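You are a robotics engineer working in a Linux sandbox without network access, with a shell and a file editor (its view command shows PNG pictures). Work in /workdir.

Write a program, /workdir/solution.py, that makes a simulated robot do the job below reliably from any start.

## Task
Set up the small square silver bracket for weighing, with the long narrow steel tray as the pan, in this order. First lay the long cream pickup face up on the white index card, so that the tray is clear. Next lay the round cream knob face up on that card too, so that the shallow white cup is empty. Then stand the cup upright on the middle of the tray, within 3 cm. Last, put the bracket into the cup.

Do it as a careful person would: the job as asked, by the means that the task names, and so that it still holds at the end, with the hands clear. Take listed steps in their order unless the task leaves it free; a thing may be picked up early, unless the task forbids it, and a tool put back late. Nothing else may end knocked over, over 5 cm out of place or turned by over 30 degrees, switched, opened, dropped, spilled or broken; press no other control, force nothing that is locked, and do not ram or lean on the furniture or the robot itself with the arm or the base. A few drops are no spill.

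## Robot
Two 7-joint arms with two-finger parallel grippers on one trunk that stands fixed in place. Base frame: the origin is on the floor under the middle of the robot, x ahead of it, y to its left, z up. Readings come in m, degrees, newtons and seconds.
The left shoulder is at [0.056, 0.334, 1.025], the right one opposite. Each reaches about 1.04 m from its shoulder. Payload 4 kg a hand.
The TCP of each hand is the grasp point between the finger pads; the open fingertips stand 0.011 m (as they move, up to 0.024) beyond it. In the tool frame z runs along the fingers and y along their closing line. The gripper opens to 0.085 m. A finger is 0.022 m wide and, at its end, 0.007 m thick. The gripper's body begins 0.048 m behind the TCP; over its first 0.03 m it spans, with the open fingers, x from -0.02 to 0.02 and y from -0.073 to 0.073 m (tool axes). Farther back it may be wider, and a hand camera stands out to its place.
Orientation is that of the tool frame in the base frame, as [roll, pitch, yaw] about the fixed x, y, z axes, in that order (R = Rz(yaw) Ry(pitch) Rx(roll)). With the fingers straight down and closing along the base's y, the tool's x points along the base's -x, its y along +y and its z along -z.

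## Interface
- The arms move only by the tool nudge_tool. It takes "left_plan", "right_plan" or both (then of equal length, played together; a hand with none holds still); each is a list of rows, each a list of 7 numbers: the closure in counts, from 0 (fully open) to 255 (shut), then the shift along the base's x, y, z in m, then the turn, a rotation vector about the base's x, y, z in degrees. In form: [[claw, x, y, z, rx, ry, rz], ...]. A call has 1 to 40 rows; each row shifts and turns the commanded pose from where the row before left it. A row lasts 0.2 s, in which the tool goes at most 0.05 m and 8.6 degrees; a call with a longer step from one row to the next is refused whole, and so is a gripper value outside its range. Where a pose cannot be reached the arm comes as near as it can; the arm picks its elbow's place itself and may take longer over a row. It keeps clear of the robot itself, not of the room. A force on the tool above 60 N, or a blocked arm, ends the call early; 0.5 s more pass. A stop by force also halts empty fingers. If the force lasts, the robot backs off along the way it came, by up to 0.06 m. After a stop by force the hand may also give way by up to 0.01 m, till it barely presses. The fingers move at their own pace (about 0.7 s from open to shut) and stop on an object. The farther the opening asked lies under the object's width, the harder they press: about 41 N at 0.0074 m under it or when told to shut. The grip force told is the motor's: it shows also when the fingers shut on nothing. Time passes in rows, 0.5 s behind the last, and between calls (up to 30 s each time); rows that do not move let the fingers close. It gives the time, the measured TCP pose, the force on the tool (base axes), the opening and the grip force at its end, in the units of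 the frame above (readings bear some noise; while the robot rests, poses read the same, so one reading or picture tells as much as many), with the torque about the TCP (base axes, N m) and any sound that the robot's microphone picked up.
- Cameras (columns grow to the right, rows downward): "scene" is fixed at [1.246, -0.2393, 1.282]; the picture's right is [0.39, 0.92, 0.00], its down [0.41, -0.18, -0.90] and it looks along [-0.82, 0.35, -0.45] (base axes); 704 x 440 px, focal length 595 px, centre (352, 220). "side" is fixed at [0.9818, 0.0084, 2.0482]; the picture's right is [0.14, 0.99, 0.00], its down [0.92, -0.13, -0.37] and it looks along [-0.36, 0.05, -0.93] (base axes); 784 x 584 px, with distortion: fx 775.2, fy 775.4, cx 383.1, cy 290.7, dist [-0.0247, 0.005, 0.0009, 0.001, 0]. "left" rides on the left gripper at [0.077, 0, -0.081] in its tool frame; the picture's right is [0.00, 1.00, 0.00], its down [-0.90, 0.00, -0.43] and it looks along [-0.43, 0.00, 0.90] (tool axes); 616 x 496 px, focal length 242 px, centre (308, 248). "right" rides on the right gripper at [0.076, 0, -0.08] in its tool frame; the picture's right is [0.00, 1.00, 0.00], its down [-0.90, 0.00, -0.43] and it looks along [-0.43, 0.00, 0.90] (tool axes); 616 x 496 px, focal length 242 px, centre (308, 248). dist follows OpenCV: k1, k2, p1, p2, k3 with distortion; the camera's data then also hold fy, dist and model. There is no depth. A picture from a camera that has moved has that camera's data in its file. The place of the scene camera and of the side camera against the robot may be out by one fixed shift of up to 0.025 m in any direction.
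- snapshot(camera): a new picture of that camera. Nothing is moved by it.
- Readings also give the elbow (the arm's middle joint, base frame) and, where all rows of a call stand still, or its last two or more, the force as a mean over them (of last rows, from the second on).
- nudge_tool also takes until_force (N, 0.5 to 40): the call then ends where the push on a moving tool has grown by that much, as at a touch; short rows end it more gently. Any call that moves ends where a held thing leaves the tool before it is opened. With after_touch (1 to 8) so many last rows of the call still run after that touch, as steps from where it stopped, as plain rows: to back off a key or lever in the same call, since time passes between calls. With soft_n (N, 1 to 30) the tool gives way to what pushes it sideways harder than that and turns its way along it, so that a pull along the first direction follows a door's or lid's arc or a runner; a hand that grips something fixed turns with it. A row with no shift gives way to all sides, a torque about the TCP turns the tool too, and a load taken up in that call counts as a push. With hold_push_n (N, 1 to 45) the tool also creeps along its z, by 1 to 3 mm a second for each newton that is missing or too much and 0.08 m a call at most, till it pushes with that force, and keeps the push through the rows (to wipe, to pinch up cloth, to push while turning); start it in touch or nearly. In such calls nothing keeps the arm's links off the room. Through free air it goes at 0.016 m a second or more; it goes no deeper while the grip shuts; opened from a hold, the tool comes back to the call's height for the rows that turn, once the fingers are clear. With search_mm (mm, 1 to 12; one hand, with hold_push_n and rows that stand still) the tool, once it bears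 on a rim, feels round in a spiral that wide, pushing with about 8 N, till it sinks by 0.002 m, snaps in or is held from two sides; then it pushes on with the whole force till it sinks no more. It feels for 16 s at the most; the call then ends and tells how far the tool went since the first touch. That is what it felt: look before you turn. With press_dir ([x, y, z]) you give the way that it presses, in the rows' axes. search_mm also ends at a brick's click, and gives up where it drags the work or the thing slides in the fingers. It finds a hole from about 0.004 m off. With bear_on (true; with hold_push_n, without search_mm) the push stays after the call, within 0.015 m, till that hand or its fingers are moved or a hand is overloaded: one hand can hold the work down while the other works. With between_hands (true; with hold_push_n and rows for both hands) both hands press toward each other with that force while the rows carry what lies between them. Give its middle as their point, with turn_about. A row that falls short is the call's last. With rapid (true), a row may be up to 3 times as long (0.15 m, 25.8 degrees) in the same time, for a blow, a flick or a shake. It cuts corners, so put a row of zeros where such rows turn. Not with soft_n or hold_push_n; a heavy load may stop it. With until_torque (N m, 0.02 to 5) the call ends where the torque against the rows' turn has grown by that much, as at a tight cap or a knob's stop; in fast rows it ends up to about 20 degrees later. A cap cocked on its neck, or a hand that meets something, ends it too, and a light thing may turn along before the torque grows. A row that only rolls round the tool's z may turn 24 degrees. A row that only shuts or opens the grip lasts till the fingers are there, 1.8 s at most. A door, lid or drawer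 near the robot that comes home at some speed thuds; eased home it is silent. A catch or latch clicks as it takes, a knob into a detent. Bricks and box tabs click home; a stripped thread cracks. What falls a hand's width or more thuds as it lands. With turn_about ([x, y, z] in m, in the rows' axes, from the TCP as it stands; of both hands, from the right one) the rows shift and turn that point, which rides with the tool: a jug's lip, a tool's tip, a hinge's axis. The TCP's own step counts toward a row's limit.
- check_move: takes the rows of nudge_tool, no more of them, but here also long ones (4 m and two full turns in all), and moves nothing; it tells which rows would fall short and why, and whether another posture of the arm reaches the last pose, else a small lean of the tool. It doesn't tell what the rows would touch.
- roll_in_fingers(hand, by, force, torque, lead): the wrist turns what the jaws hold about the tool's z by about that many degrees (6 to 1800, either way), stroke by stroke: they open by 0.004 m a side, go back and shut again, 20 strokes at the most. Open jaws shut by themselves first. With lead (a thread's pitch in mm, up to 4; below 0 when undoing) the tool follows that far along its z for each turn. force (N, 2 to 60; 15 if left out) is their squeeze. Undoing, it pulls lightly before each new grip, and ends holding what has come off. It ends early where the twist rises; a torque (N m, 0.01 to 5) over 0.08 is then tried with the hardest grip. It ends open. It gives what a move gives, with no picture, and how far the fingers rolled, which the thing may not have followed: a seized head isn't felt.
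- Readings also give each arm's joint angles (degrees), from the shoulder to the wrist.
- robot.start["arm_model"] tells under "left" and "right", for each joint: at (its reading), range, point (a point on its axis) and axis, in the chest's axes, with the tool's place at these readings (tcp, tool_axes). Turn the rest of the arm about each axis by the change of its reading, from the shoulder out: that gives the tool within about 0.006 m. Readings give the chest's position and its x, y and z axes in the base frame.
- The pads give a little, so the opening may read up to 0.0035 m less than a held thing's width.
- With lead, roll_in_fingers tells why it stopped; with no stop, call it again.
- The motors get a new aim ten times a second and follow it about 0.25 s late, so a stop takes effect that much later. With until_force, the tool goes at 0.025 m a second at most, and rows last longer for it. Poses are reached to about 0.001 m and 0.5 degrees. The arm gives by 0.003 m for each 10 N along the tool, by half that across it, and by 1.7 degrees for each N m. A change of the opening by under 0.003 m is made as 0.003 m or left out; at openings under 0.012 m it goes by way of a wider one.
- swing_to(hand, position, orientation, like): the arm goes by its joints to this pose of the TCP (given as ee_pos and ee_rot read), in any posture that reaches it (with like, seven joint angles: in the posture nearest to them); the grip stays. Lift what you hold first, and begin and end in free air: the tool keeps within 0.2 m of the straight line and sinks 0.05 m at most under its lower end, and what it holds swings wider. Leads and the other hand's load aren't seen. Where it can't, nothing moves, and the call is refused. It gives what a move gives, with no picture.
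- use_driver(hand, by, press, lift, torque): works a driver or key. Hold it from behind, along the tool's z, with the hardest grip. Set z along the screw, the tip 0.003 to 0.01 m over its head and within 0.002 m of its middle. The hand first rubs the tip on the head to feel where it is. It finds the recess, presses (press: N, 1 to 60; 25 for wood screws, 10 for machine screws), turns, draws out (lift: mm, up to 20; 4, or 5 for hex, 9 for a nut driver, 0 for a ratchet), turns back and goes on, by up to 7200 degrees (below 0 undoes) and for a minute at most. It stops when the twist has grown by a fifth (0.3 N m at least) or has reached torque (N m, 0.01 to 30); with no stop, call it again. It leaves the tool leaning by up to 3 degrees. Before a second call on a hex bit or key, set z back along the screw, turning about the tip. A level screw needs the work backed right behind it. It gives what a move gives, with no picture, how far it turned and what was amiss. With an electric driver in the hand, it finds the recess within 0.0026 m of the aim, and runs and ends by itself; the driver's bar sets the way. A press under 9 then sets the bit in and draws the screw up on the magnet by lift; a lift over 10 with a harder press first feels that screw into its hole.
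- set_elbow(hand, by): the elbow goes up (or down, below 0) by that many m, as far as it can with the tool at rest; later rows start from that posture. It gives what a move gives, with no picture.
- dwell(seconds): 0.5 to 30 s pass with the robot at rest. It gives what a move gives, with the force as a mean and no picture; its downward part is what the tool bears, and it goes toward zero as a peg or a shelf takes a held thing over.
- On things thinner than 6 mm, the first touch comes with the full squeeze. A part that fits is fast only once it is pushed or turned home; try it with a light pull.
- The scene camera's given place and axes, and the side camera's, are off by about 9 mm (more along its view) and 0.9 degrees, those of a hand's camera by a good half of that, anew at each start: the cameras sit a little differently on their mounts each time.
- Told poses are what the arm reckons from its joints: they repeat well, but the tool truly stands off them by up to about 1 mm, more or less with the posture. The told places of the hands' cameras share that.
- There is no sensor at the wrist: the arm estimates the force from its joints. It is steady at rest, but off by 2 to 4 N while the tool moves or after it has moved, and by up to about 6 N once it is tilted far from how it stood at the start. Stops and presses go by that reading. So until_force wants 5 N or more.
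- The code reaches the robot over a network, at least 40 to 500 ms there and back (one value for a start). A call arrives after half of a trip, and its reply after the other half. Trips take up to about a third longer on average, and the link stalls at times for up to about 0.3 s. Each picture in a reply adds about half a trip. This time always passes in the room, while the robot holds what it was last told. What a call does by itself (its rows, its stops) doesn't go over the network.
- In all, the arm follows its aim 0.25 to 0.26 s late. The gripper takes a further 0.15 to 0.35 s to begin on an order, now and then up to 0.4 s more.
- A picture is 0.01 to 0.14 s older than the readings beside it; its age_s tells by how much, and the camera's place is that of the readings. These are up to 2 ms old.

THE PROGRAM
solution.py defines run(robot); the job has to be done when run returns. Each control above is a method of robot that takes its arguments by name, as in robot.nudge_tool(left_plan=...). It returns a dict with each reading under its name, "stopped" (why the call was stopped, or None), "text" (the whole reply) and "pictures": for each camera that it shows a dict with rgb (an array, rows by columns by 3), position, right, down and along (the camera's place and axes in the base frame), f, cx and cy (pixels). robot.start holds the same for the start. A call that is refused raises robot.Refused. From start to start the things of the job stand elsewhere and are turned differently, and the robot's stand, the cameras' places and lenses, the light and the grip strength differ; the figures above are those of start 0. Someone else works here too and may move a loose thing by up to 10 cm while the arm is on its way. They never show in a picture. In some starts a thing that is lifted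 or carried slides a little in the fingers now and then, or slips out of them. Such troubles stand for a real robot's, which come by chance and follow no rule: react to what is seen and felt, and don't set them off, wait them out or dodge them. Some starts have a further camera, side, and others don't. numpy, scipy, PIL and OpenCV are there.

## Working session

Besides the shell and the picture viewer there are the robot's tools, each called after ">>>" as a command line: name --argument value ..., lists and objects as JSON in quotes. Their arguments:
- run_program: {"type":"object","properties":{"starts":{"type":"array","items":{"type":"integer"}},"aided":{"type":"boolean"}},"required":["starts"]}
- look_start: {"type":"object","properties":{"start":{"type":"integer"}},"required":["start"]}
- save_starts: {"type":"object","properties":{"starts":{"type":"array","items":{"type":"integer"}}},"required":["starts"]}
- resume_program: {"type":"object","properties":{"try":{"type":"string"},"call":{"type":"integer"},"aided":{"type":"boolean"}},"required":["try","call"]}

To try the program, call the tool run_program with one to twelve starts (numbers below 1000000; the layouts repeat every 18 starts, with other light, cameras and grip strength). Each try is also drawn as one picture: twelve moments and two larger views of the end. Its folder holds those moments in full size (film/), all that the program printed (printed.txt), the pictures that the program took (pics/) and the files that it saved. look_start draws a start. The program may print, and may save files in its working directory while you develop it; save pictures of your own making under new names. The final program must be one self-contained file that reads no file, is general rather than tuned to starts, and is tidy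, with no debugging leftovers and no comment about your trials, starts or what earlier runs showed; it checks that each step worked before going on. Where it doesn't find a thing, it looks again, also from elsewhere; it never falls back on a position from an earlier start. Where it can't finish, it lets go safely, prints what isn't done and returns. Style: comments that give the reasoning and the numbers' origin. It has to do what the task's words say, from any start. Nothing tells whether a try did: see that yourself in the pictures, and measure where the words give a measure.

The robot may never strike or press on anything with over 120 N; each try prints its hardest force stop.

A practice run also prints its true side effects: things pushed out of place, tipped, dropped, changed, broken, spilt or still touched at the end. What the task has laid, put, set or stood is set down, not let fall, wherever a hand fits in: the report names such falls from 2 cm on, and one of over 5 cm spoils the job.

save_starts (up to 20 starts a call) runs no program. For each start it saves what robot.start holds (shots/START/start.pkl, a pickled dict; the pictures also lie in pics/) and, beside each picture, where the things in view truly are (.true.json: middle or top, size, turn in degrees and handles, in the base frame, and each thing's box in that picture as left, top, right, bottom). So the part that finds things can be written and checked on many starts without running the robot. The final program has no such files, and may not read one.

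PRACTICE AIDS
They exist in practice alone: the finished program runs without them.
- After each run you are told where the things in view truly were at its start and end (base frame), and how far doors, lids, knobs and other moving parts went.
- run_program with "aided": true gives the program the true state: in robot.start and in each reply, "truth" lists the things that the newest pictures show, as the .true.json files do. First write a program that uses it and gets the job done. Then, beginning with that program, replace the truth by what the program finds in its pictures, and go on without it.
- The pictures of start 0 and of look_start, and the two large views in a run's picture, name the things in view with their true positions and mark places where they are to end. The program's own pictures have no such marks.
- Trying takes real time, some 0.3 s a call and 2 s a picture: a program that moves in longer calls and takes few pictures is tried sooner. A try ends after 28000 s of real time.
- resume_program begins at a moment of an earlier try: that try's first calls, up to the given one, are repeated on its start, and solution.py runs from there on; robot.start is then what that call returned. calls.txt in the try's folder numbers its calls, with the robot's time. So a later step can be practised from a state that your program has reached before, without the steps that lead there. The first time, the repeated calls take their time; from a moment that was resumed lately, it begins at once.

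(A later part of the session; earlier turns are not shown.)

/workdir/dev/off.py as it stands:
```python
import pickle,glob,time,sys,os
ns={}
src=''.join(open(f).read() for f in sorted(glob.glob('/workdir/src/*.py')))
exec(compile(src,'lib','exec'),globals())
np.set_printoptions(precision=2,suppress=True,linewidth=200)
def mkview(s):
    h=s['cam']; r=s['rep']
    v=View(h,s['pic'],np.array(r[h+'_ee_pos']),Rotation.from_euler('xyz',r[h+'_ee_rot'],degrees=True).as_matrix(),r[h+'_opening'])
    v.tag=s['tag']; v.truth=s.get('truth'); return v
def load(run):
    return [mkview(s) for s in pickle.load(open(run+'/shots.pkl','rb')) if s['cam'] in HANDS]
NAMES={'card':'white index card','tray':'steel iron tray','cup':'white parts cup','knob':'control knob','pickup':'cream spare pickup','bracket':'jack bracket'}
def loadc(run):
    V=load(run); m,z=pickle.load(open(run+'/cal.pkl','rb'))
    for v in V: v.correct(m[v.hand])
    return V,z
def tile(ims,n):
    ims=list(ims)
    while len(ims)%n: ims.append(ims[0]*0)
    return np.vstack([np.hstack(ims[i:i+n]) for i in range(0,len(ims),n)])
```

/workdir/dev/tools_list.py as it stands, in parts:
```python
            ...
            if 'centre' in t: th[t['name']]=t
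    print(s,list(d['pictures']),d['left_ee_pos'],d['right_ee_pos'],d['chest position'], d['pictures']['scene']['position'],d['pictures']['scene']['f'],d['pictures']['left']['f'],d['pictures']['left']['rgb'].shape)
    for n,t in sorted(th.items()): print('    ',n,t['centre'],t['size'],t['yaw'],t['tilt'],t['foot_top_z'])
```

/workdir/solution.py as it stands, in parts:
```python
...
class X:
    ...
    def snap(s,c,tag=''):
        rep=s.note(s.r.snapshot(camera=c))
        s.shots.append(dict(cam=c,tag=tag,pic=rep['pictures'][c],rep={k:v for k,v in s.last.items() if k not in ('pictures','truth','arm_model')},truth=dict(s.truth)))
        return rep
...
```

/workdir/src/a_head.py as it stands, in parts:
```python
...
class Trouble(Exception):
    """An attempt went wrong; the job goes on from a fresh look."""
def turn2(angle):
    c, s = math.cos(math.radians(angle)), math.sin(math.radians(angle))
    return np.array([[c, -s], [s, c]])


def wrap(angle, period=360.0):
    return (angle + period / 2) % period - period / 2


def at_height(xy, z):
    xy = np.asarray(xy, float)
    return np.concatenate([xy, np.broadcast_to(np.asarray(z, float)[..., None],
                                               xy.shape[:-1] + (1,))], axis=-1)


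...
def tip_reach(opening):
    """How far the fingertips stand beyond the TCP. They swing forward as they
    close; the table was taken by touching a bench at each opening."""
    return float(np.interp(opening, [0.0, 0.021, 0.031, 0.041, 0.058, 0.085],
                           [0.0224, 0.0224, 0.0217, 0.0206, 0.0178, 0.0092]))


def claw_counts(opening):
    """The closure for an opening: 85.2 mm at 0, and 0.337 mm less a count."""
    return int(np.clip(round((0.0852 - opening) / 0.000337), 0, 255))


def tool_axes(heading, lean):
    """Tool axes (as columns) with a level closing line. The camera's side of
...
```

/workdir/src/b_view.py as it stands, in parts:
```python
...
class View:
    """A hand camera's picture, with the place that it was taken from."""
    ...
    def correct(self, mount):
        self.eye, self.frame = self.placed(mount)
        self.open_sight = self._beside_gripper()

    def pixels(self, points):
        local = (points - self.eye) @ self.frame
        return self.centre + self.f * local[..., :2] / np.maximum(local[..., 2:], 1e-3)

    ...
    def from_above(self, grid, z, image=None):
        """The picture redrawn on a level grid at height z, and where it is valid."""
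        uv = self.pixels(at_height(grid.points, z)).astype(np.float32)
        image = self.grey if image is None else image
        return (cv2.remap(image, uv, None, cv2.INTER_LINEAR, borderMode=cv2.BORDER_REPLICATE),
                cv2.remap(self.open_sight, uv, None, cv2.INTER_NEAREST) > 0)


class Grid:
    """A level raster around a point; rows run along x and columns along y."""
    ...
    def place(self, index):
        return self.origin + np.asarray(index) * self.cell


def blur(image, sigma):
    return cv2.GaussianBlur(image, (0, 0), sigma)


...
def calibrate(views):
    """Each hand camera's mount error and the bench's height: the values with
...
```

View /tmp/a.jpg

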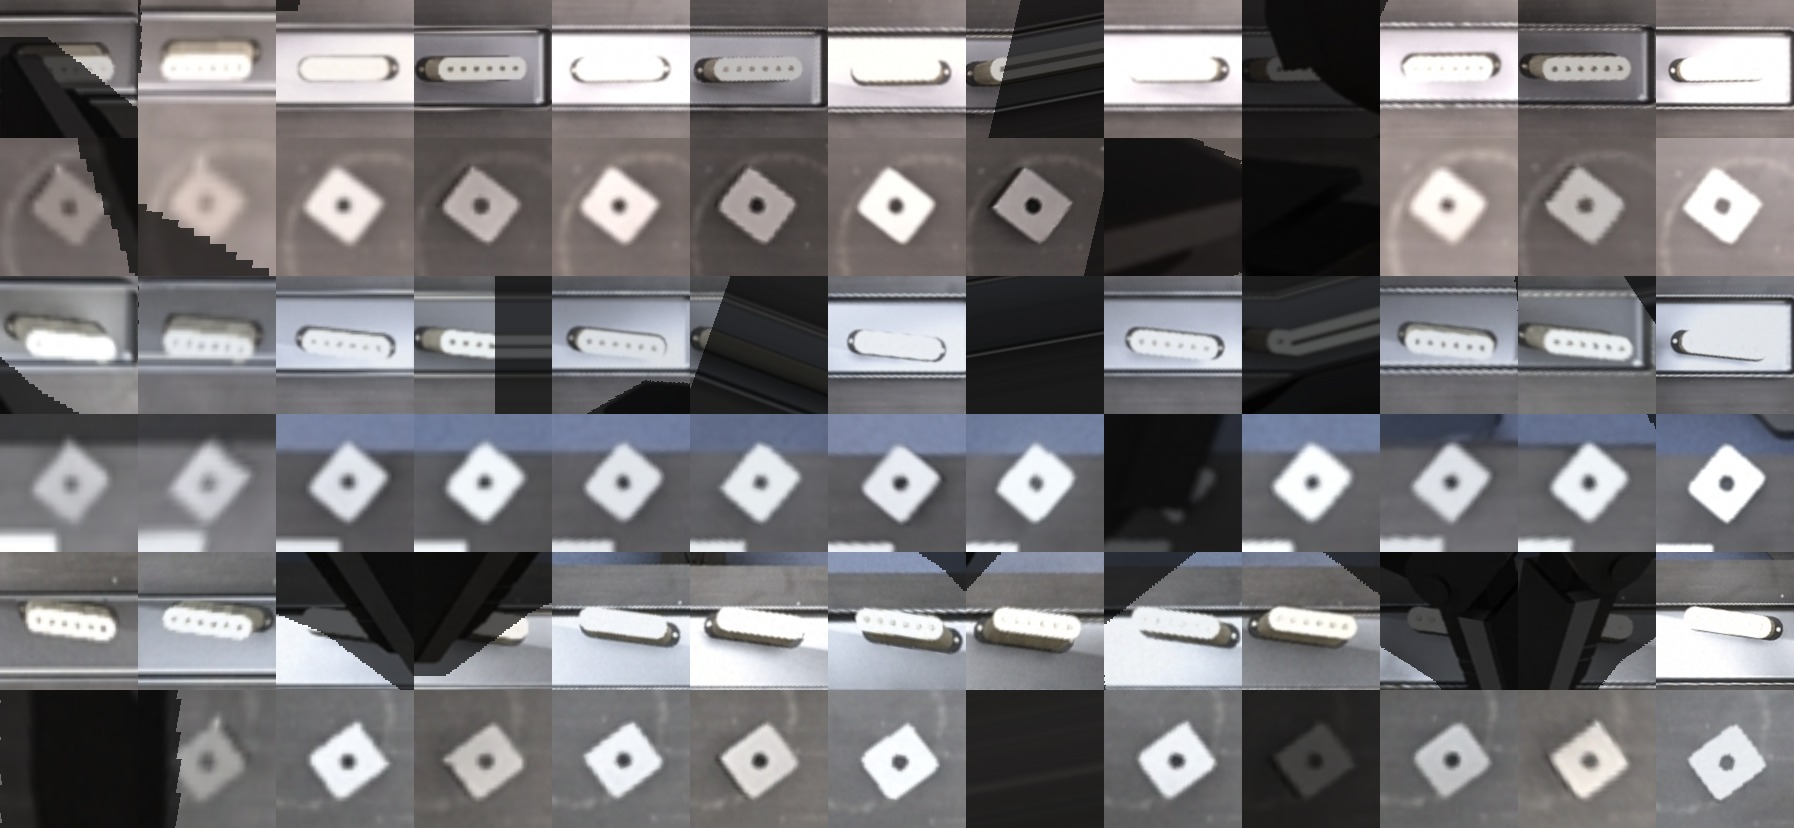

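```bash
cd /workdir; cat > dev/t_prof.py <<'E'
exec(open('dev/off.py').read())
from scipy.ndimage import map_coordinates as mc
R=[loadc(r) for r in sorted(glob.glob('runs/006_*'))]
def prof(k,dz,base,normal,offs,close=None):
    out=[]
    for V,z in R:
        t=V[-1].truth[NAMES[k]]; Rm=turn2(t['yaw'])
        for v in V[2:]:
            if close is not None and (v.tag!='cal')!=close: continue
            P=np.array(t['centre'][:2])+(base[:,None]+normal[:,None]*offs[None,:,None])@Rm.T
            uv=v.pixels(at_height(P,z+dz)); ok=mc(v.open_sight,[uv[...,1],uv[...,0]],order=0).all(1)
            if ok.mean()<0.3: continue
            L=np.log(mc(v.grey,[uv[...,1],uv[...,0]],order=1)+20)[ok]
            g=(L[:,:-2]-L[:,2:])/(2*(offs[1]-offs[0])*1000); out.append((g/(abs(g)+0.05)).mean(0))
    m=np.mean(out,0); print(k,dz,'close' if close else 'far',' '.join(f'{o*1000:.1f}:{a*100:.0f}' for o,a in zip(offs[1:-1],m) if abs(a)>0.12))
a=np.linspace(0,6.28,24,endpoint=False); C=np.c_[np.cos(a),np.sin(a)]
def sides(l,ax):
    s=np.linspace(-l,l,12); b=np.c_[np.r_[s,s],np.zeros(24)]; n=np.c_[np.zeros(24),np.r_[np.ones(12),-np.ones(12)]]
    return (b,n) if ax==0 else (b[:,::-1],n[:,::-1])
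mm=lambda a,b:np.arange(a,b,0.5)/1000
for close in (False,True):
    prof('knob',0.016,C*0,C,mm(0,15),close)
    prof('cup',0.030,C*0,C,mm(38,50),close)
    prof('tray',0.012,*sides(0.14,0),mm(22,41),close)
    prof('tray',0.004,*sides(0.14,0),mm(22,41),close)
    prof('tray',0.012,*sides(0.02,1),mm(150,171),close)
    prof('pickup',0.019,*sides(0.022,0),mm(5,14),close)
    prof('pickup',0.019,*sides(0.001,1),mm(0,40),close)
prof('pickup',0.006,*sides(0.001,1),mm(33,46),True)
prof('bracket',0.0035,*sides(0.006,0),mm(7,14),True);prof('bracket',0.0035,*sides(0.006,1),mm(7,15),True);prof('bracket',0.0035,C*0,C,mm(0,6),True)
E
python3 dev/t_prof.py
```

```text
knob 0.016 far 0.5:-19 1.0:-33 1.5:-40 2.0:-36 2.5:-21 3.5:14 4.0:29 4.5:37 5.0:35 5.5:26 7.0:-31 7.5:-46 8.0:-57 8.5:-60 9.0:-54 9.5:-43 10.0:-28 11.5:17 12.0:24 12.5:26 13.0:23 13.5:18
cup 0.03 far 40.0:-13 40.5:-17 41.0:-23 41.5:-28 42.0:-30 42.5:-27 43.0:-19 44.0:13 44.5:33 45.0:48 45.5:61 46.0:68 46.5:65 47.0:56 47.5:44 48.0:34 48.5:23 49.0:12
tray 0.012 far 24.0:12 24.5:14 25.0:16 25.5:20 26.0:24 26.5:29 27.0:35 27.5:40 28.0:44 28.5:46 29.0:47 29.5:41 30.0:31 31.0:-19 31.5:-39 32.0:-45 32.5:-40 33.0:-19 34.0:31 34.5:53 35.0:64 35.5:60 36.0:44 36.5:25 38.0:-22 38.5:-28 39.0:-29 39.5:-28 40.0:-27
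tray 0.004 far 26.5:16 27.0:23 27.5:33 28.0:42 28.5:49 29.0:54 29.5:57 30.0:56 30.5:48 31.0:29 31.5:12 33.0:-15 35.5:15 36.0:13 39.0:-16 39.5:-19 40.0:-21
tray 0.012 far 152.5:14 153.0:16 153.5:18 154.0:19 154.5:21 155.0:22 155.5:22 156.0:23 156.5:20 157.0:19 157.5:20 158.0:23 158.5:22 159.0:14 161.0:-15 161.5:-24 162.0:-26 162.5:-14 163.5:21 164.0:42 164.5:58 165.0:63 165.5:60 166.0:45 166.5:25 168.0:-17 168.5:-21 169.0:-23 169.5:-23 170.0:-22
pickup 0.019 far 7.0:18 7.5:30 8.0:41 8.5:49 9.0:55 9.5:53 10.0:45 10.5:34 11.0:23
pickup 0.019 far 1.5:15 2.0:20 2.5:22 3.0:23 3.5:21 4.0:18 4.5:14 6.0:-17 6.5:-20 7.0:-21 7.5:-20 8.0:-18 8.5:-17 9.0:-13 12.0:16 12.5:19 13.0:22 13.5:24 14.0:22 14.5:15 16.5:-18 17.0:-20 17.5:-19 18.0:-20 18.5:-20 19.0:-17 19.5:-12 22.0:13 22.5:18 23.0:22 23.5:24 24.0:25 24.5:23 25.0:16 26.5:-14 27.0:-18 27.5:-20 28.0:-20 28.5:-21 29.0:-20 29.5:-18 30.0:-15 32.5:15 33.0:25 33.5:34 34.0:41 34.5:49 35.0:56 35.5:57 36.0:53 36.5:41 37.0:29 37.5:16
knob 0.016 close 1.0:-33 1.5:-49 2.0:-47 2.5:-30 3.0:-13 4.0:24 4.5:40 5.0:47 5.5:42 6.0:21 7.0:-27 7.5:-48 8.0:-58 8.5:-63 9.0:-60 9.5:-51 10.0:-32 11.5:21 12.0:29 12.5:32 13.0:31 13.5:22
cup 0.03 close 41.0:-18 41.5:-27 42.0:-36 42.5:-40 43.0:-36 43.5:-22 44.5:17 45.0:42 45.5:52 46.0:54 46.5:55 47.0:50 47.5:39 48.0:22
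tray 0.012 close 23.0:18 23.5:21 24.0:23 24.5:25 25.0:29 25.5:29 26.0:28 26.5:32 27.0:41 27.5:40 28.0:37 28.5:35 29.0:32 29.5:22 30.0:19 31.0:-15 31.5:-37 32.0:-46 32.5:-44 33.0:-17 33.5:19 34.0:47 34.5:50 35.0:54 35.5:41 36.0:20 37.5:-17 38.0:-20 38.5:-22 39.0:-25 39.5:-25 40.0:-23
tray 0.004 close 27.0:13 27.5:31 28.0:46 28.5:56 29.0:61 29.5:59 30.0:46 30.5:44 31.0:41 31.5:46 32.0:46 32.5:45 33.0:37 33.5:26 35.5:-22 36.0:-25 36.5:-27 37.0:-36 37.5:-39 38.0:-36 38.5:-36 39.0:-23 39.5:-18 40.0:-20
tray 0.012 close 151.5:12 153.0:13 153.5:14 154.0:16 154.5:17 155.0:15 155.5:12 163.0:17 163.5:30 164.0:44 164.5:54 165.0:59 165.5:51 166.0:37 166.5:21 169.0:-14 169.5:-23 170.0:-23
pickup 0.019 close 7.5:24 8.0:40 8.5:54 9.0:62 9.5:58 10.0:41 10.5:18
pickup 0.019 close 4.0:13 4.5:12 8.5:-12 15.0:15 19.5:-12 25.5:14 32.5:14 33.0:22 33.5:28 34.0:31 34.5:31 35.0:32 35.5:38 36.0:45 36.5:47 37.0:41 37.5:32 38.0:17 39.0:15
pickup 0.006 close 36.5:-13 37.0:-26 37.5:-31 38.0:-23 38.5:-14 40.0:26 40.5:31 41.0:22 41.5:17 42.0:12 43.0:-29 43.5:-34 44.0:-40 44.5:-37 45.0:-26
bracket 0.0035 close 9.5:28 10.0:49 10.5:60 11.0:68 11.5:67 12.0:46 12.5:15
bracket 0.0035 close 10.5:22 11.0:40 11.5:58 12.0:70 12.5:70 13.0:58 13.5:35
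bracket 0.0035 close 1.0:-20 1.5:-37 2.0:-50 2.5:-68 3.0:-70 3.5:-64 4.0:-50 4.5:-33 5.0:-18
```

```bash
cd /workdir; cat > src/c_find.py <<'E'
# ------------------------------------------------------------------ the things

# Measured sizes. Each thing's own x runs along its longer side.
CARD_HALF = np.array([0.0635, 0.038])
TRAY_HALF, TRAY_HEIGHT, TRAY_FLOOR, TRAY_WALL = np.array([0.165, 0.035]), 0.012, 0.004, 0.006
CUP_RADIUS, CUP_HEIGHT, CUP_FLOOR, CUP_WALL = 0.0455, 0.030, 0.004, 0.003
PICKUP_HALF, COVER_HALF, PICKUP_HEIGHT = np.array([0.042, 0.0105]), np.array([0.035, 0.009]), 0.015
KNOB_RADIUS, KNOB_HEIGHT = 0.012, 0.012
BRACKET_HALF, BRACKET_HEIGHT = np.array([0.012, 0.0107]), 0.0035


@dataclass(frozen=True, eq=False)
class Thing:
    kind: str
    xy: np.ndarray
    yaw: float
    base: float             # height of its underside
    score: float = 0.0      # how well its outline fits the pictures, up to 1
    seen: float = 0.0       # the share of its outline that was in sight

    def local(self, xy):
        return (np.asarray(xy) - self.xy) @ turn2(self.yaw)

    def world(self, xy):
        return self.xy + np.asarray(xy) @ turn2(self.yaw).T


def weighted(points, normals, z, weight):
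    """Rows of x, y, z and the outward normal times the point's weight. The
    weight is above 0 where the inside of the edge is the brighter side."""
    return np.column_stack([at_height(points, z), normals * weight / len(points)])


def arc(radius, z, weight, middle=(0.0, 0.0), start=0.0, end=360.0):
    count = max(8, int(radius * math.radians(end - start) / 0.002))
    angles = np.radians(start + (np.arange(count) + 0.5) * (end - start) / count)
    normals = np.column_stack([np.cos(angles), np.sin(angles)])
    return weighted(middle + radius * normals, normals, z, weight)


def mirrored(edge):
    """An edge and its twin half a turn away, sharing its weight."""
    return np.vstack([edge, edge * [-1, -1, 1, -1, -1]]) * [1, 1, 1, 0.5, 0.5]


def sides(half, z, weight, corner=0.0, ends=False):
    """The two long sides of a rectangle, or its two ends, short of the corners."""
    along, across = half[::-1] if ends else half
    run = np.linspace(corner - along, along - corner, max(6, int(along / 0.001)))
    points = np.column_stack([run, np.full(len(run), across)])
    normals = np.tile([0.0, 1.0], (len(run), 1))
    order = slice(None, None, -1 if ends else 1)
    return mirrored(weighted(points[:, order], normals[:, order], z, weight))


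def outline(*edges):
    edges = np.vstack(edges)
    edges[:, 3:] /= np.linalg.norm(edges[:, 3:], axis=1).sum()
    return edges


# The ends of long things weigh more than their length would give them, or any
# straight edge would pass for them.
OUTLINES = {
    "card": outline(sides(CARD_HALF, 0, 1), sides(CARD_HALF, 0, 1, ends=True)),
    # The rolled rim shines as a line 3 mm wide, and the floor is lighter than the wall.
    "tray": outline(*[sides(TRAY_HALF - inset, z, weight * share, 0.008, ends)
                      for inset, z, weight in ((0, TRAY_HEIGHT, 1), (0.003, TRAY_HEIGHT, -0.6),
                                               (TRAY_WALL, TRAY_FLOOR, 0.7))
                      for ends, share in ((False, 1), (True, 0.6))]),
    "cup": outline(arc(CUP_RADIUS + 0.0004, CUP_HEIGHT, 1),
                   arc(CUP_RADIUS - CUP_WALL, CUP_HEIGHT, -0.7)),
    # A light cover with six poles, 10.4 mm apart, on a black plate with two ears.
    "pickup": outline(
        sides(COVER_HALF, PICKUP_HEIGHT, 1, corner=COVER_HALF[1]),
        mirrored(arc(0.0093, PICKUP_HEIGHT, 1, (0.026, 0), -90, 90)),
        *[arc(0.0024, PICKUP_HEIGHT, -0.08, (0.0104 * (k - 2.5), 0)) for k in range(6)],
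        mirrored(arc(0.0105, 0.001, -0.7, (0.032, 0), -80, 80))),
    # The knob's face as it lies in the cup: skirt, dark hollow, socket and bore.
    "knob": outline(arc(KNOB_RADIUS, KNOB_HEIGHT, 0.5), arc(0.0084, KNOB_HEIGHT, -1),
                    arc(0.0048, KNOB_HEIGHT, 0.5), arc(0.002, KNOB_HEIGHT, -0.3)),
    "bracket": outline(sides(BRACKET_HALF, BRACKET_HEIGHT, 1, 0.002),
                       sides(BRACKET_HALF, BRACKET_HEIGHT, 1, 0.002, ends=True),
                       arc(0.003, BRACKET_HEIGHT, -1)),
}
ROUND = ("cup", "knob")


def edge_field(views, grid, z):
    """Which way it gets darker on the plane at height z, as vectors up to 1
    long, and where that is known. It is averaged over the views, the near ones
    counting more, so that glare in one view and things at other heights fade."""
    total, weights = np.zeros(grid.shape + (2,), np.float32), np.zeros(grid.shape, np.float32)
    for view in views:
        image, valid = view.from_above(grid, z)
        if not valid.any():
            continue
        image = blur(np.log(image + 20), max(0.5, 0.0005 / grid.cell))
        slope = -np.dstack(np.gradient(image, grid.cell))
        # An edge counts half at 4 % a millimetre, well over the bench's grain.
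        slope /= np.linalg.norm(slope, axis=2, keepdims=True) + 40
        weight = valid / (((grid.points - view.eye[:2]) ** 2).sum(2) + (view.eye[2] - z) ** 2)
        total += slope * weight[..., None]
        weights += weight
    return total / np.maximum(weights, 1e-6)[..., None], weights > 0


def candidates(kind, views, base, middle, half_size, count):
    """The few best (xy, yaw) of an outline, tried at every cell and turn."""
    edges = OUTLINES[kind]
    radius = np.linalg.norm(edges[:, :2], axis=1).max()
    cell = 0.002 if radius > 0.05 else 0.0015
    pad = int(radius / cell) + 2
    grid = Grid(middle, np.add(half_size, pad * cell), cell)
    fields = {z: edge_field(views, grid, base + z)[0] for z in np.unique(edges[:, 2])}
    # Between two turns that are tried, the outline's far end moves by two cells.
    yaws = [0.0] if kind in ROUND else np.arange(0, 180, math.degrees(2 * cell / radius))
    best, best_yaw = -1.0, 0.0
    for yaw in yaws:
        score = 0.0
        for z, field in fields.items():
            level = edges[edges[:, 2] == z]
            cells = np.rint(level[:, :2] @ turn2(yaw).T / cell).astype(int) + pad
            kernel = np.zeros((2 * pad + 1, 2 * pad + 1, 2), np.float32)
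            np.add.at(kernel, tuple(cells.T), level[:, 3:] @ turn2(yaw).T)
            score = score + cv2.matchTemplate(field, kernel, cv2.TM_CCORR)
        best_yaw, best = np.where(score > best, yaw, best_yaw), np.maximum(score, best)
    found = []
    for _ in range(count):
        r, c = np.unravel_index(best.argmax(), best.shape)
        found.append((grid.place((r + pad, c + pad)), float(best_yaw[r, c])))
        best[max(r - 3, 0):r + 4, max(c - 3, 0):c + 4] = -1
    return found


def fitted(kind, views, base, xy, yaw):
    """The outline settled onto the pictures' edges from a pose near the right one."""
    edges = OUTLINES[kind]
    radius = np.linalg.norm(edges[:, :2], axis=1).max()
    grid = Grid(xy, np.abs(edges[:, :2] @ turn2(yaw).T).max(0) + 0.012, 0.0005)
    levels = [(edges[edges[:, 2] == z], np.dstack(edge_field(views, grid, base + z)))
              for z in np.unique(edges[:, 2])]

    def pose(step):     # each of the three steps moves the outline by about a millimetre
        turned = 0.0 if kind in ROUND else math.degrees(0.001 * step[2] / radius)
        return xy + 0.001 * step[:2], yaw + turned

    def fit(step):
        (place, angle), score, seen = pose(step), 0.0, 0.0
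        for level, field in levels:
            cells = (place + level[:, :2] @ turn2(angle).T - grid.origin) / grid.cell
            samples = cv2.remap(field, cells[None, :, ::-1].astype(np.float32), None,
                                cv2.INTER_LINEAR)[0]
            score += (samples[:, :2] * (level[:, 3:] @ turn2(angle).T)).sum()
            seen += samples[:, 2] @ np.linalg.norm(level[:, 3:], axis=1)
        return score, seen

    step = minimize(lambda step: -fit(step)[0], np.zeros(3), method="Nelder-Mead",
                    options={"initial_simplex": np.vstack([np.zeros(3), np.eye(3)]),
                             "xatol": 0.05, "fatol": 1e-3}).x
    score, seen = fit(step)
    # What is hidden does not count against a fit, as long as most is in sight.
    return Thing(kind, *pose(step), base, score / max(seen, 0.6), seen)


def best_fit(kind, views, base, middle, half_size, count=3):
    return max((fitted(kind, views, base, xy, yaw)
                for xy, yaw in candidates(kind, views, base, middle, half_size, count)),
               key=lambda thing: thing.score)


E
cat > dev/t_find.py <<'E'
exec(open('dev/off.py').read())
for run in sorted(glob.glob('runs/006_*')):
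    V,z=loadc(run); T=V[-1].truth; print(run)
    for k in NAMES:
        t=T[NAMES[k]]; c=np.array(t['centre'][:2]); base=z+t['foot_top_z'][0]-0.8
        line=f'{k:8}'
        cl={'card':15,'tray':13,'cup':12,'knob':12,'pickup':13,'bracket':14}[k]
        for vs,mid,half in ((V[2:12],BENCH_MIDDLE,BENCH_HALF_SIZE),([V[2],V[3],V[10],V[11]],BENCH_MIDDLE,BENCH_HALF_SIZE),([V[cl]],c,0.11)):
            t0=time.time()
            F=sorted([fitted(k,vs,base,*a) for a in candidates(k,vs,base,mid,half,6)],key=lambda f:-f.score)
            b=F[0]; fp=max([f.score for f in F if np.linalg.norm(f.xy-c)>0.008]+[0])
            line+=f' | {b.score:.2f} fp{fp:.2f} s{b.seen:.1f} {(b.xy-c)[0]*1e3:4.1f} {(b.xy-c)[1]*1e3:4.1f} {0 if k in ROUND else wrap(b.yaw-t["yaw"],180):4.1f} {time.time()-t0:.0f}s'
        print(line)
E
python3 dev/t_find.py
```

```text
runs/006_start1
card     | 0.77 fp0.43 s1.0 -1.0 -0.5 -0.0 1s | 0.76 fp0.48 s1.0 -0.8 -0.5  0.0 1s | 0.84 fp0.50 s1.0 -0.5 -1.0 -0.0 0s
tray     | 0.75 fp0.46 s1.0 -0.5 -1.0  0.0 6s | 0.74 fp0.49 s1.0 -0.8 -1.0  0.1 5s | 0.78 fp0.65 s0.6 -0.5 -2.0  0.0 1s
cup      | 0.66 fp0.13 s1.0 -0.7 -1.1  0.0 1s | 0.61 fp0.31 s1.0 -0.9 -1.1  0.0 0s | 0.73 fp0.11 s1.0 -0.5 -1.1  0.0 0s
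knob     | 0.63 fp0.25 s1.0 -0.6 -1.2  0.0 0s | 0.59 fp0.29 s1.0 -0.9 -1.2  0.0 0s | 0.75 fp0.29 s1.0 -0.3 -1.1  0.0 0s
pickup   | 0.55 fp0.31 s1.0 -0.5 -0.8 -0.4 3s | 0.63 fp0.34 s1.0 -0.7 -0.7 -0.2 3s | 0.38 fp0.28 s1.0 -0.7 -1.3  0.0 0s
bracket  | 0.86 fp0.33 s1.0 -0.8 -0.8  0.1 1s | 0.82 fp0.36 s1.0 -0.9 -0.8  0.3 1s | 0.84 fp0.34 s1.0 -0.6 -1.1  0.8 0s
runs/006_start16
card     | 0.78 fp0.43 s1.0  1.0  0.5  0.0 1s | 0.78 fp0.46 s1.0  0.9  0.5  0.1 1s | 0.84 fp0.51 s1.0  1.0  0.9  0.0 0s
tray     | 0.64 fp0.44 s1.0  0.8  0.5  0.1 6s | 0.73 fp0.51 s0.9  0.8  0.5  0.1 5s | 0.83 fp0.60 s0.6  0.0  1.4 -0.0 1s
cup      | 0.71 fp0.12 s1.0  0.5  1.1  0.0 0s | 0.69 fp0.23 s0.8  0.5  0.6  0.0 0s | 0.75 fp0.16 s1.0  1.1  0.5  0.0 0s
knob     | 0.72 fp0.25 s1.0  0.8  0.9  0.0 0s | 0.69 fp0.26 s1.0  0.6  0.8  0.0 0s | 0.80 fp0.30 s1.0  1.5  0.7  0.0 0s
pickup   | 0.63 fp0.36 s1.0  1.4  1.3  0.7 3s | 0.33 fp0.33 s1.0 -69.4 -149.8 -3.5 3s | 0.57 fp0.28 s1.0  0.6  1.9  0.1 0s
bracket  | 0.86 fp0.32 s1.0  0.7  0.9  0.3 1s | 0.85 fp0.39 s1.0  0.6  1.0  0.1 1s | 0.87 fp0.30 s1.0  1.2  0.7  0.7 0s
runs/006_start17
card     | 0.82 fp0.45 s1.0 -0.5  0.5 -0.0 1s | 0.79 fp0.45 s1.0 -0.5  0.5 -0.0 1s | 0.86 fp0.52 s1.0 -0.5  0.4  0.0 0s
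tray     | 0.71 fp0.51 s1.0 -0.5  0.5 -0.0 6s | 0.63 fp0.46 s1.0 -0.0  0.5  0.0 5s | 0.79 fp0.65 s0.6 -0.5 -0.6 -0.0 1s
cup      | 0.76 fp0.11 s1.0 -0.4  0.0  0.0 1s | 0.71 fp0.18 s1.0 -0.6  0.1  0.0 0s | 0.76 fp0.12 s1.0  0.2  0.4  0.0 0s
knob     | 0.77 fp0.26 s1.0 -0.4 -0.1  0.0 0s | 0.70 fp0.36 s1.0 -0.6  0.1  0.0 0s | 0.78 fp0.25 s1.0  0.2  0.4  0.0 0s
pickup   | 0.65 fp0.27 s1.0 -0.4  0.3  0.1 3s | 0.66 fp0.34 s1.0 -0.6  0.5  0.4 3s | 0.41 fp0.30 s1.0 -0.3 -0.1  0.5 0s
bracket  | 0.84 fp0.36 s1.0 -0.3  0.6 -0.2 1s | 0.84 fp0.36 s1.0 -0.4  0.7 -0.7 1s | 0.89 fp0.45 s1.0 -0.0  0.5 -0.3 0s
runs/006_start2
card     | 0.75 fp0.52 s1.0 -0.3  1.0  0.0 1s | 0.74 fp0.51 s1.0 -0.0  1.0  0.0 1s | 0.82 fp0.49 s1.0 -0.1  1.0 -0.0 0s
tray     | 0.74 fp0.49 s1.0 -0.0  1.5 -0.0 5s | 0.71 fp0.45 s1.0 -0.3  2.0  0.1 5s | 0.85 fp0.56 s0.6 -0.0  1.5 -0.0 1s
cup      | 0.81 fp0.17 s1.0 -0.1  1.7  0.0 0s | 0.79 fp0.22 s1.0 -0.3  2.0  0.0 0s | 0.80 fp0.11 s1.0  0.1  1.4  0.0 0s
knob     | 0.78 fp0.26 s1.0 -0.2  1.7  0.0 0s | 0.75 fp0.35 s1.0 -0.3  1.9  0.0 0s | 0.84 fp0.24 s1.0  0.2  1.4  0.0 0s
pickup   | 0.56 fp0.30 s1.0  0.0  1.7  0.1 3s | 0.60 fp0.36 s1.0 -0.0  2.0  0.0 3s | 0.44 fp0.31 s1.0 -0.1  1.7 -0.3 0s
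bracket  | 0.82 fp0.52 s1.0 -0.2  1.4  0.0 1s | 0.80 fp0.52 s1.0 -0.2  1.6 -0.0 1s | 0.86 fp0.51 s1.0 -0.2  1.2  0.3 0s
runs/006_start3
card     | 0.76 fp0.50 s1.0 -1.0 -0.0 -0.0 1s | 0.72 fp0.49 s1.0 -1.1 -0.1 -0.2 1s | 0.84 fp0.51 s1.0 -1.0 -0.0 -0.0 0s
tray     | 0.67 fp0.43 s1.0 -0.5 -0.8 -0.0 5s | 0.71 fp0.43 s0.8 -0.5 -0.5 -0.0 4s | 0.75 fp0.67 s0.7 -1.5 -3.0 -0.0 1s
cup      | 0.67 fp0.11 s1.0 -0.6 -1.6  0.0 0s | 0.67 fp0.13 s1.0 -0.9 -1.7  0.0 0s | 0.75 fp0.13 s1.0 -0.0 -1.2  0.0 0s
knob     | 0.66 fp0.25 s1.0 -0.2 -1.8  0.0 0s | 0.60 fp0.24 s1.0 -0.6 -1.9  0.0 0s | 0.79 fp0.24 s1.0 -0.2 -1.3  0.0 0s
pickup   | 0.55 fp0.27 s1.0 -0.2 -0.8  0.5 3s | 0.54 fp0.37 s0.7 -0.0 -0.9  1.1 3s | 0.57 fp0.28 s1.0 -1.2 -2.2  0.2 0s
bracket  | 0.83 fp0.32 s1.0 -1.2 -0.4 -0.3 1s | 0.82 fp0.36 s1.0 -1.2 -0.4 -0.4 1s | 0.84 fp0.53 s1.0 -0.9 -0.4 -0.4 0s
runs/006_start4
card     | 0.81 fp0.43 s1.0  0.5 -0.0 -0.0 1s | 0.81 fp0.45 s1.0  0.5  0.0  0.0 1s | 0.86 fp0.51 s1.0  0.7  0.4 -0.3 0s
tray     | 0.72 fp0.47 s1.0  1.7 -0.0 -0.2 5s | 0.74 fp0.50 s1.0  1.3 -0.0 -0.1 5s | 0.65 fp0.65 s0.8  0.9 -16.9 -0.2 1s
cup      | 0.74 fp0.12 s1.0  2.3 -0.5  0.0 0s | 0.74 fp0.19 s1.0  1.9 -0.2  0.0 0s | 0.77 fp0.17 s1.0  2.3 -0.1  0.0 0s
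knob     | 0.73 fp0.25 s1.0  2.3 -0.8  0.0 0s | 0.73 fp0.25 s1.0  1.8 -0.5  0.0 0s | 0.79 fp0.28 s1.0  2.5 -0.1  0.0 0s
pickup   | 0.61 fp0.32 s1.0  1.4 -0.0 -0.5 3s | 0.70 fp0.34 s1.0  1.2  0.0 -0.5 3s | 0.63 fp0.31 s1.0  0.9 -2.0 -0.2 0s
bracket  | 0.82 fp0.32 s1.0  0.5 -0.2 -0.3 1s | 0.81 fp0.38 s1.0  0.4 -0.2 -0.1 1s | 0.88 fp0.30 s1.0  0.6  0.8  1.5 0s
```

```bash
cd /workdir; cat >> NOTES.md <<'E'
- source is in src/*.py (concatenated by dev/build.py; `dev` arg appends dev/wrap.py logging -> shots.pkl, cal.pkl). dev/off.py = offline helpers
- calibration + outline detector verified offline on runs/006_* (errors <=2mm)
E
cat > src/d_scene.py <<'E'
# ------------------------------------------------------------------ the scene

# A fit counts from here on. The things themselves score 0.55 to 0.9 in clear
# views; each limit lies above what other edges on the bench give that outline.
ENOUGH = {"card": 0.58, "tray": 0.55, "cup": 0.42, "pickup": 0.43, "knob": 0.45, "bracket": 0.6}
HEIGHT = {"card": 0.0, "tray": TRAY_HEIGHT, "cup": CUP_HEIGHT, "pickup": PICKUP_HEIGHT,
          "knob": KNOB_HEIGHT, "bracket": BRACKET_HEIGHT}
CLUTTER_HEIGHT = 0.02       # allowed for small things that are not part of the job


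def outside(thing, xy):
    """How far points lie outside a thing's footprint; below 0 within it."""
    half, corner = {"card": (CARD_HALF, 0.0), "tray": (TRAY_HALF, 0.005),
                    "cup": (CUP_RADIUS, CUP_RADIUS), "knob": (KNOB_RADIUS, KNOB_RADIUS),
                    "pickup": (PICKUP_HALF, PICKUP_HALF[1]),
                    "bracket": (BRACKET_HALF, 0.0)}[thing.kind]
    over = np.abs(thing.local(xy)) - half + corner
    return np.linalg.norm(np.maximum(over, 0), axis=-1) + np.minimum(over.max(-1), 0) - corner


def off_solid(thing, xy):
    """Like outside(), but of a vessel only the wall is in the way."""
    distance = outside(thing, xy)
    wall = {"tray": TRAY_WALL, "cup": CUP_WALL}.get(thing.kind)
    return distance if wall is None else np.maximum(distance, -distance - wall)


class Scene:
    """Where the things were last seen, and where the bench is bare."""

    def __init__(self, bench):
        self.bench = bench
        self.things = {}
        self.grid = Grid(BENCH_MIDDLE, BENCH_HALF_SIZE, 0.003)
        self.bare = self.off_clutter = np.zeros(self.grid.shape)

    def rests(self, kind):
        """What a thing may rest on other than the bench, uppermost first, each
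        with the height of the thing's underside there."""
        # The cup is wider than the tray, so it stands on the tray's rim.
        floors = {"card": {}, "tray": {}, "cup": {"tray": TRAY_HEIGHT}}.get(
            kind, {"cup": CUP_FLOOR, "tray": TRAY_FLOOR})
        return [(self.things[name], self.things[name].base + floor)
                for name, floor in floors.items() if name in self.things]

    def base_at(self, kind, xy):
        return next((base for vessel, base in self.rests(kind) if outside(vessel, xy) < 0),
                    self.bench)

    def search(self, kind, views):
        """The best fit anywhere on the bench or in a vessel, if it is good enough."""
        areas = [(self.bench, BENCH_MIDDLE, BENCH_HALF_SIZE)]
        for vessel, base in self.rests(kind):
            corners = vessel.world(OUTLINES[vessel.kind][:, :2])
            areas.append((base, vessel.xy, np.abs(corners - vessel.xy).max(0)))
        fits = [fitted(kind, views, self.base_at(kind, xy), xy, yaw)
                for area in areas for xy, yaw in candidates(kind, views, *area, 3)]
        best = max(fits, key=lambda thing: thing.score)
        return best if best.score >= ENOUGH[kind] else None

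    def update(self, views):
        """Find every thing anew, vessels before what may lie in them."""
        before, self.things = self.things, {}
        for kind in ("card", "tray", "cup", "pickup", "knob", "bracket"):
            thing = None
            if kind in before:      # most often it has stayed, which is quickly checked
                old = before[kind]
                thing = fitted(kind, views, self.base_at(kind, old.xy), old.xy, old.yaw)
            if thing is None or thing.score < ENOUGH[kind] + 0.1 or thing.seen < 0.9:
                thing = self.search(kind, views)
            if thing is not None:
                self.things[kind] = thing
        self._map_clutter(views)

    def _map_clutter(self, views):
        """Bare bench is what has no strong edge and the bench's own colour."""
        plain, count = np.zeros(self.grid.shape), np.zeros(self.grid.shape)
        for view in views:
            image, valid = view.from_above(self.grid, self.bench, blur(view.rgb, 1.0))
            image = np.log(image.astype(np.float32) + 20)
            light = image.mean(2)
            # Most of what is seen beyond the tray is bench, and none of it floor.
            sample = valid & (self.grid.points[..., 0] > self._row_x())
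            if not sample.any():
                continue
            tint = image - light[..., None]
            plain += valid & (np.hypot(*np.gradient(light)) < 0.08) \
                & (np.abs(light - np.median(light[sample])) < 0.55) \
                & (np.linalg.norm(tint - np.median(tint[sample], 0), axis=2) < 0.09)
            count += valid
        plain = plain > count / 2

        def distance_within(mask):
            return cv2.distanceTransform(mask.astype(np.uint8), cv2.DIST_L2, 5) * self.grid.cell

        # Specks and stains are thinner than three cells.
        plain = cv2.morphologyEx(plain.astype(np.uint8), cv2.MORPH_CLOSE, np.ones((3, 3))) > 0
        self.bare = distance_within(np.pad(plain[1:-1, 1:-1], 1))
        for thing in self.things.values():
            # A thing is smeared over the plane by about its height.
            plain |= outside(thing, self.grid.points) < 0.008 + HEIGHT[thing.kind]
        self.off_clutter = distance_within(plain | (count == 0))

    def _row_x(self):
        return self.things["tray"].xy[0] if "tray" in self.things else BENCH_MIDDLE[0]

    def lookup(self, layer, xy):
        cells = np.rint((xy - self.grid.origin) / self.grid.cell).astype(int)
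        cells = np.clip(cells, 0, np.array(self.grid.shape) - 1)
        return layer[cells[..., 0], cells[..., 1]]

    def clearance(self, points, apart_from):
        """The room that points have to the job's things and to clutter. Heights
        are known three times as well as places, so room above counts threefold."""
        xy, z = points[..., :2], points[..., 2]
        room = np.full(z.shape, 0.05)
        for thing in self.things.values():
            if thing.kind not in (apart_from, "card"):
                above = z - thing.base - HEIGHT[thing.kind]
                room = np.minimum(room, np.maximum(off_solid(thing, xy), 3 * above))
        above = z - self.bench - CLUTTER_HEIGHT
        return room, np.maximum(self.lookup(self.off_clutter, xy), 3 * above)

    def top_along(self, start, end, apart_from, width):
        """The greatest height of anything within `width` of a level line."""
        line = np.linspace(start, end, 40)
        tops = [thing.base + HEIGHT[thing.kind] for thing in self.things.values()
                if thing.kind != apart_from and outside(thing, line).min() < width]
        if self.lookup(self.off_clutter, line).min() < width:
            tops.append(self.bench + CLUTTER_HEIGHT)
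        return max(tops + [self.bench])


E
cat > src/e_plan.py <<'E'
# ------------------------------------------------------------------ planning

HOVER = 0.075       # back along the fingers from a grip, to look with open fingers
GAP = 0.008         # between each pad and the thing, before a grip and after it


@dataclass(frozen=True, eq=False)
class Pose:
    tcp: np.ndarray
    heading: float
    lean: float

    @property
    def axes(self):
        return tool_axes(self.heading, self.lean)

    def back(self, distance):
        return replace(self, tcp=self.tcp - distance * self.axes[:, 2])

    def up(self, height):
        return replace(self, tcp=self.tcp + height * UP)


def turned(offsets, headings):
    """Points (..., 3) turned about z by each heading: (headings, ..., 3)."""
    turns = Rotation.from_euler("z", np.reshape(headings, (-1, 1)), degrees=True).as_matrix()
    return np.einsum("nij,...j->n...i", turns, offsets)


class Reach:
    """What an arm can reach, from its model: the wrist has to lie within the
    length of upper arm and forearm from the shoulder."""

    def __init__(self, start, hand):
        model = start["arm_model"][hand]
        shoulder, elbow, wrist = np.array(model["point"])[[1, 3, 5]]
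        self.shoulder = start["chest position"] + shoulder @ np.array(start["chest axes"])
        self.length = np.linalg.norm(elbow - shoulder) + np.linalg.norm(wrist - elbow)
        self.hand_length = np.linalg.norm(model["tcp"] - wrist)

    def bearing(self, xy):
        way = np.asarray(xy)[..., :2] - self.shoulder[:2]
        return np.degrees(np.arctan2(way[..., 1], way[..., 0]))

    def spare(self, tcps, headings, lean):
        """Length left in the arm, keeping 15 mm so that the elbow stays bent."""
        wrists = tcps - turned(self.hand_length * tool_axes(0, lean)[:, 2], headings)
        return self.length - 0.015 - np.linalg.norm(wrists - self.shoulder, axis=-1)

    def allows(self, pose):
        return self.spare(pose.tcp, pose.heading, pose.lean)[0] > 0


@dataclass(frozen=True, eq=False)
class Grip:
    """A way to hold a thing. The lean stays the same from picking up to setting
    down, so the thing stays level."""
    kind: str
    lean: float
    width: float            # between the pads
    toe: float              # the fingertips' lowest corner above the thing's underside
    contact: float          # the height at which the pads bear on it
    yaw: float = 0.0        # the thing's yaw less the heading
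    aside: float = 0.0      # the thing's middle to the left of the pads
    cost: float = 0.0

    @property
    def opening(self):
        return self.width + 2 * GAP

    @property
    def tcp(self):
        """The TCP from the middle of the thing's underside, at heading 0."""
        sin, cos = math.sin(math.radians(self.lean)), math.cos(math.radians(self.lean))
        # At the height of contact the leaning pad spans from `rear` to `front`
        # of its lowest corner; the thing's middle goes halfway between.
        depth = self.contact - self.toe
        rear = -depth * sin / cos
        front = min(depth * cos / max(sin, 1e-6), (2 * FINGER_HALF_WIDTH - depth * sin) / cos)
        corner = np.array([-(rear + front) / 2, -self.aside, self.toe])
        return corner - tool_axes(0, self.lean) @ [-FINGER_HALF_WIDTH, 0, tip_reach(self.width)]

    def pose(self, xy, base, heading):
        return Pose(at_height(xy, base) + turned(self.tcp, heading)[0], heading, self.lean)

    def fingers(self):
        """Points on the opened fingers, from the same origin as `tcp`. A finger
        is 7 mm thick at its end and twice that from 20 mm up."""
        tip, inner = tip_reach(self.width), self.opening / 2
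        points = [(x * FINGER_HALF_WIDTH, sign * (inner + part * thick), tip - up)
                  for up, thick in ((0, 0.007), (0.01, 0.007), (0.02, 0.015), (0.04, 0.025))
                  for x in (-1, 0, 1) for sign in (1, -1) for part in (0, 0.5, 1)]
        return self.tcp + np.array(points) @ tool_axes(0, self.lean).T


def grips(kind):
    """The ways to hold a thing; upright fingers and deep grips cost least."""
    if kind == "pickup":
        # Across the cover: low down, or from above the tray's rim where that is in the way.
        ways = [dict(width=2 * COVER_HALF[1], toe=toe, contact=(toe + PICKUP_HEIGHT) / 2, cost=cost)
                for toe, cost in ((0.004, 0.0), (TRAY_HEIGHT - TRAY_FLOOR + 0.0012, 1.5))]
    elif kind == "knob":
        # By the skirt, which is its widest part and on top.
        ways = [dict(width=2 * KNOB_RADIUS, toe=0.003, contact=KNOB_HEIGHT - 0.001)]
    elif kind == "cup":
        # It is wider than the gripper opens, so by its wall.
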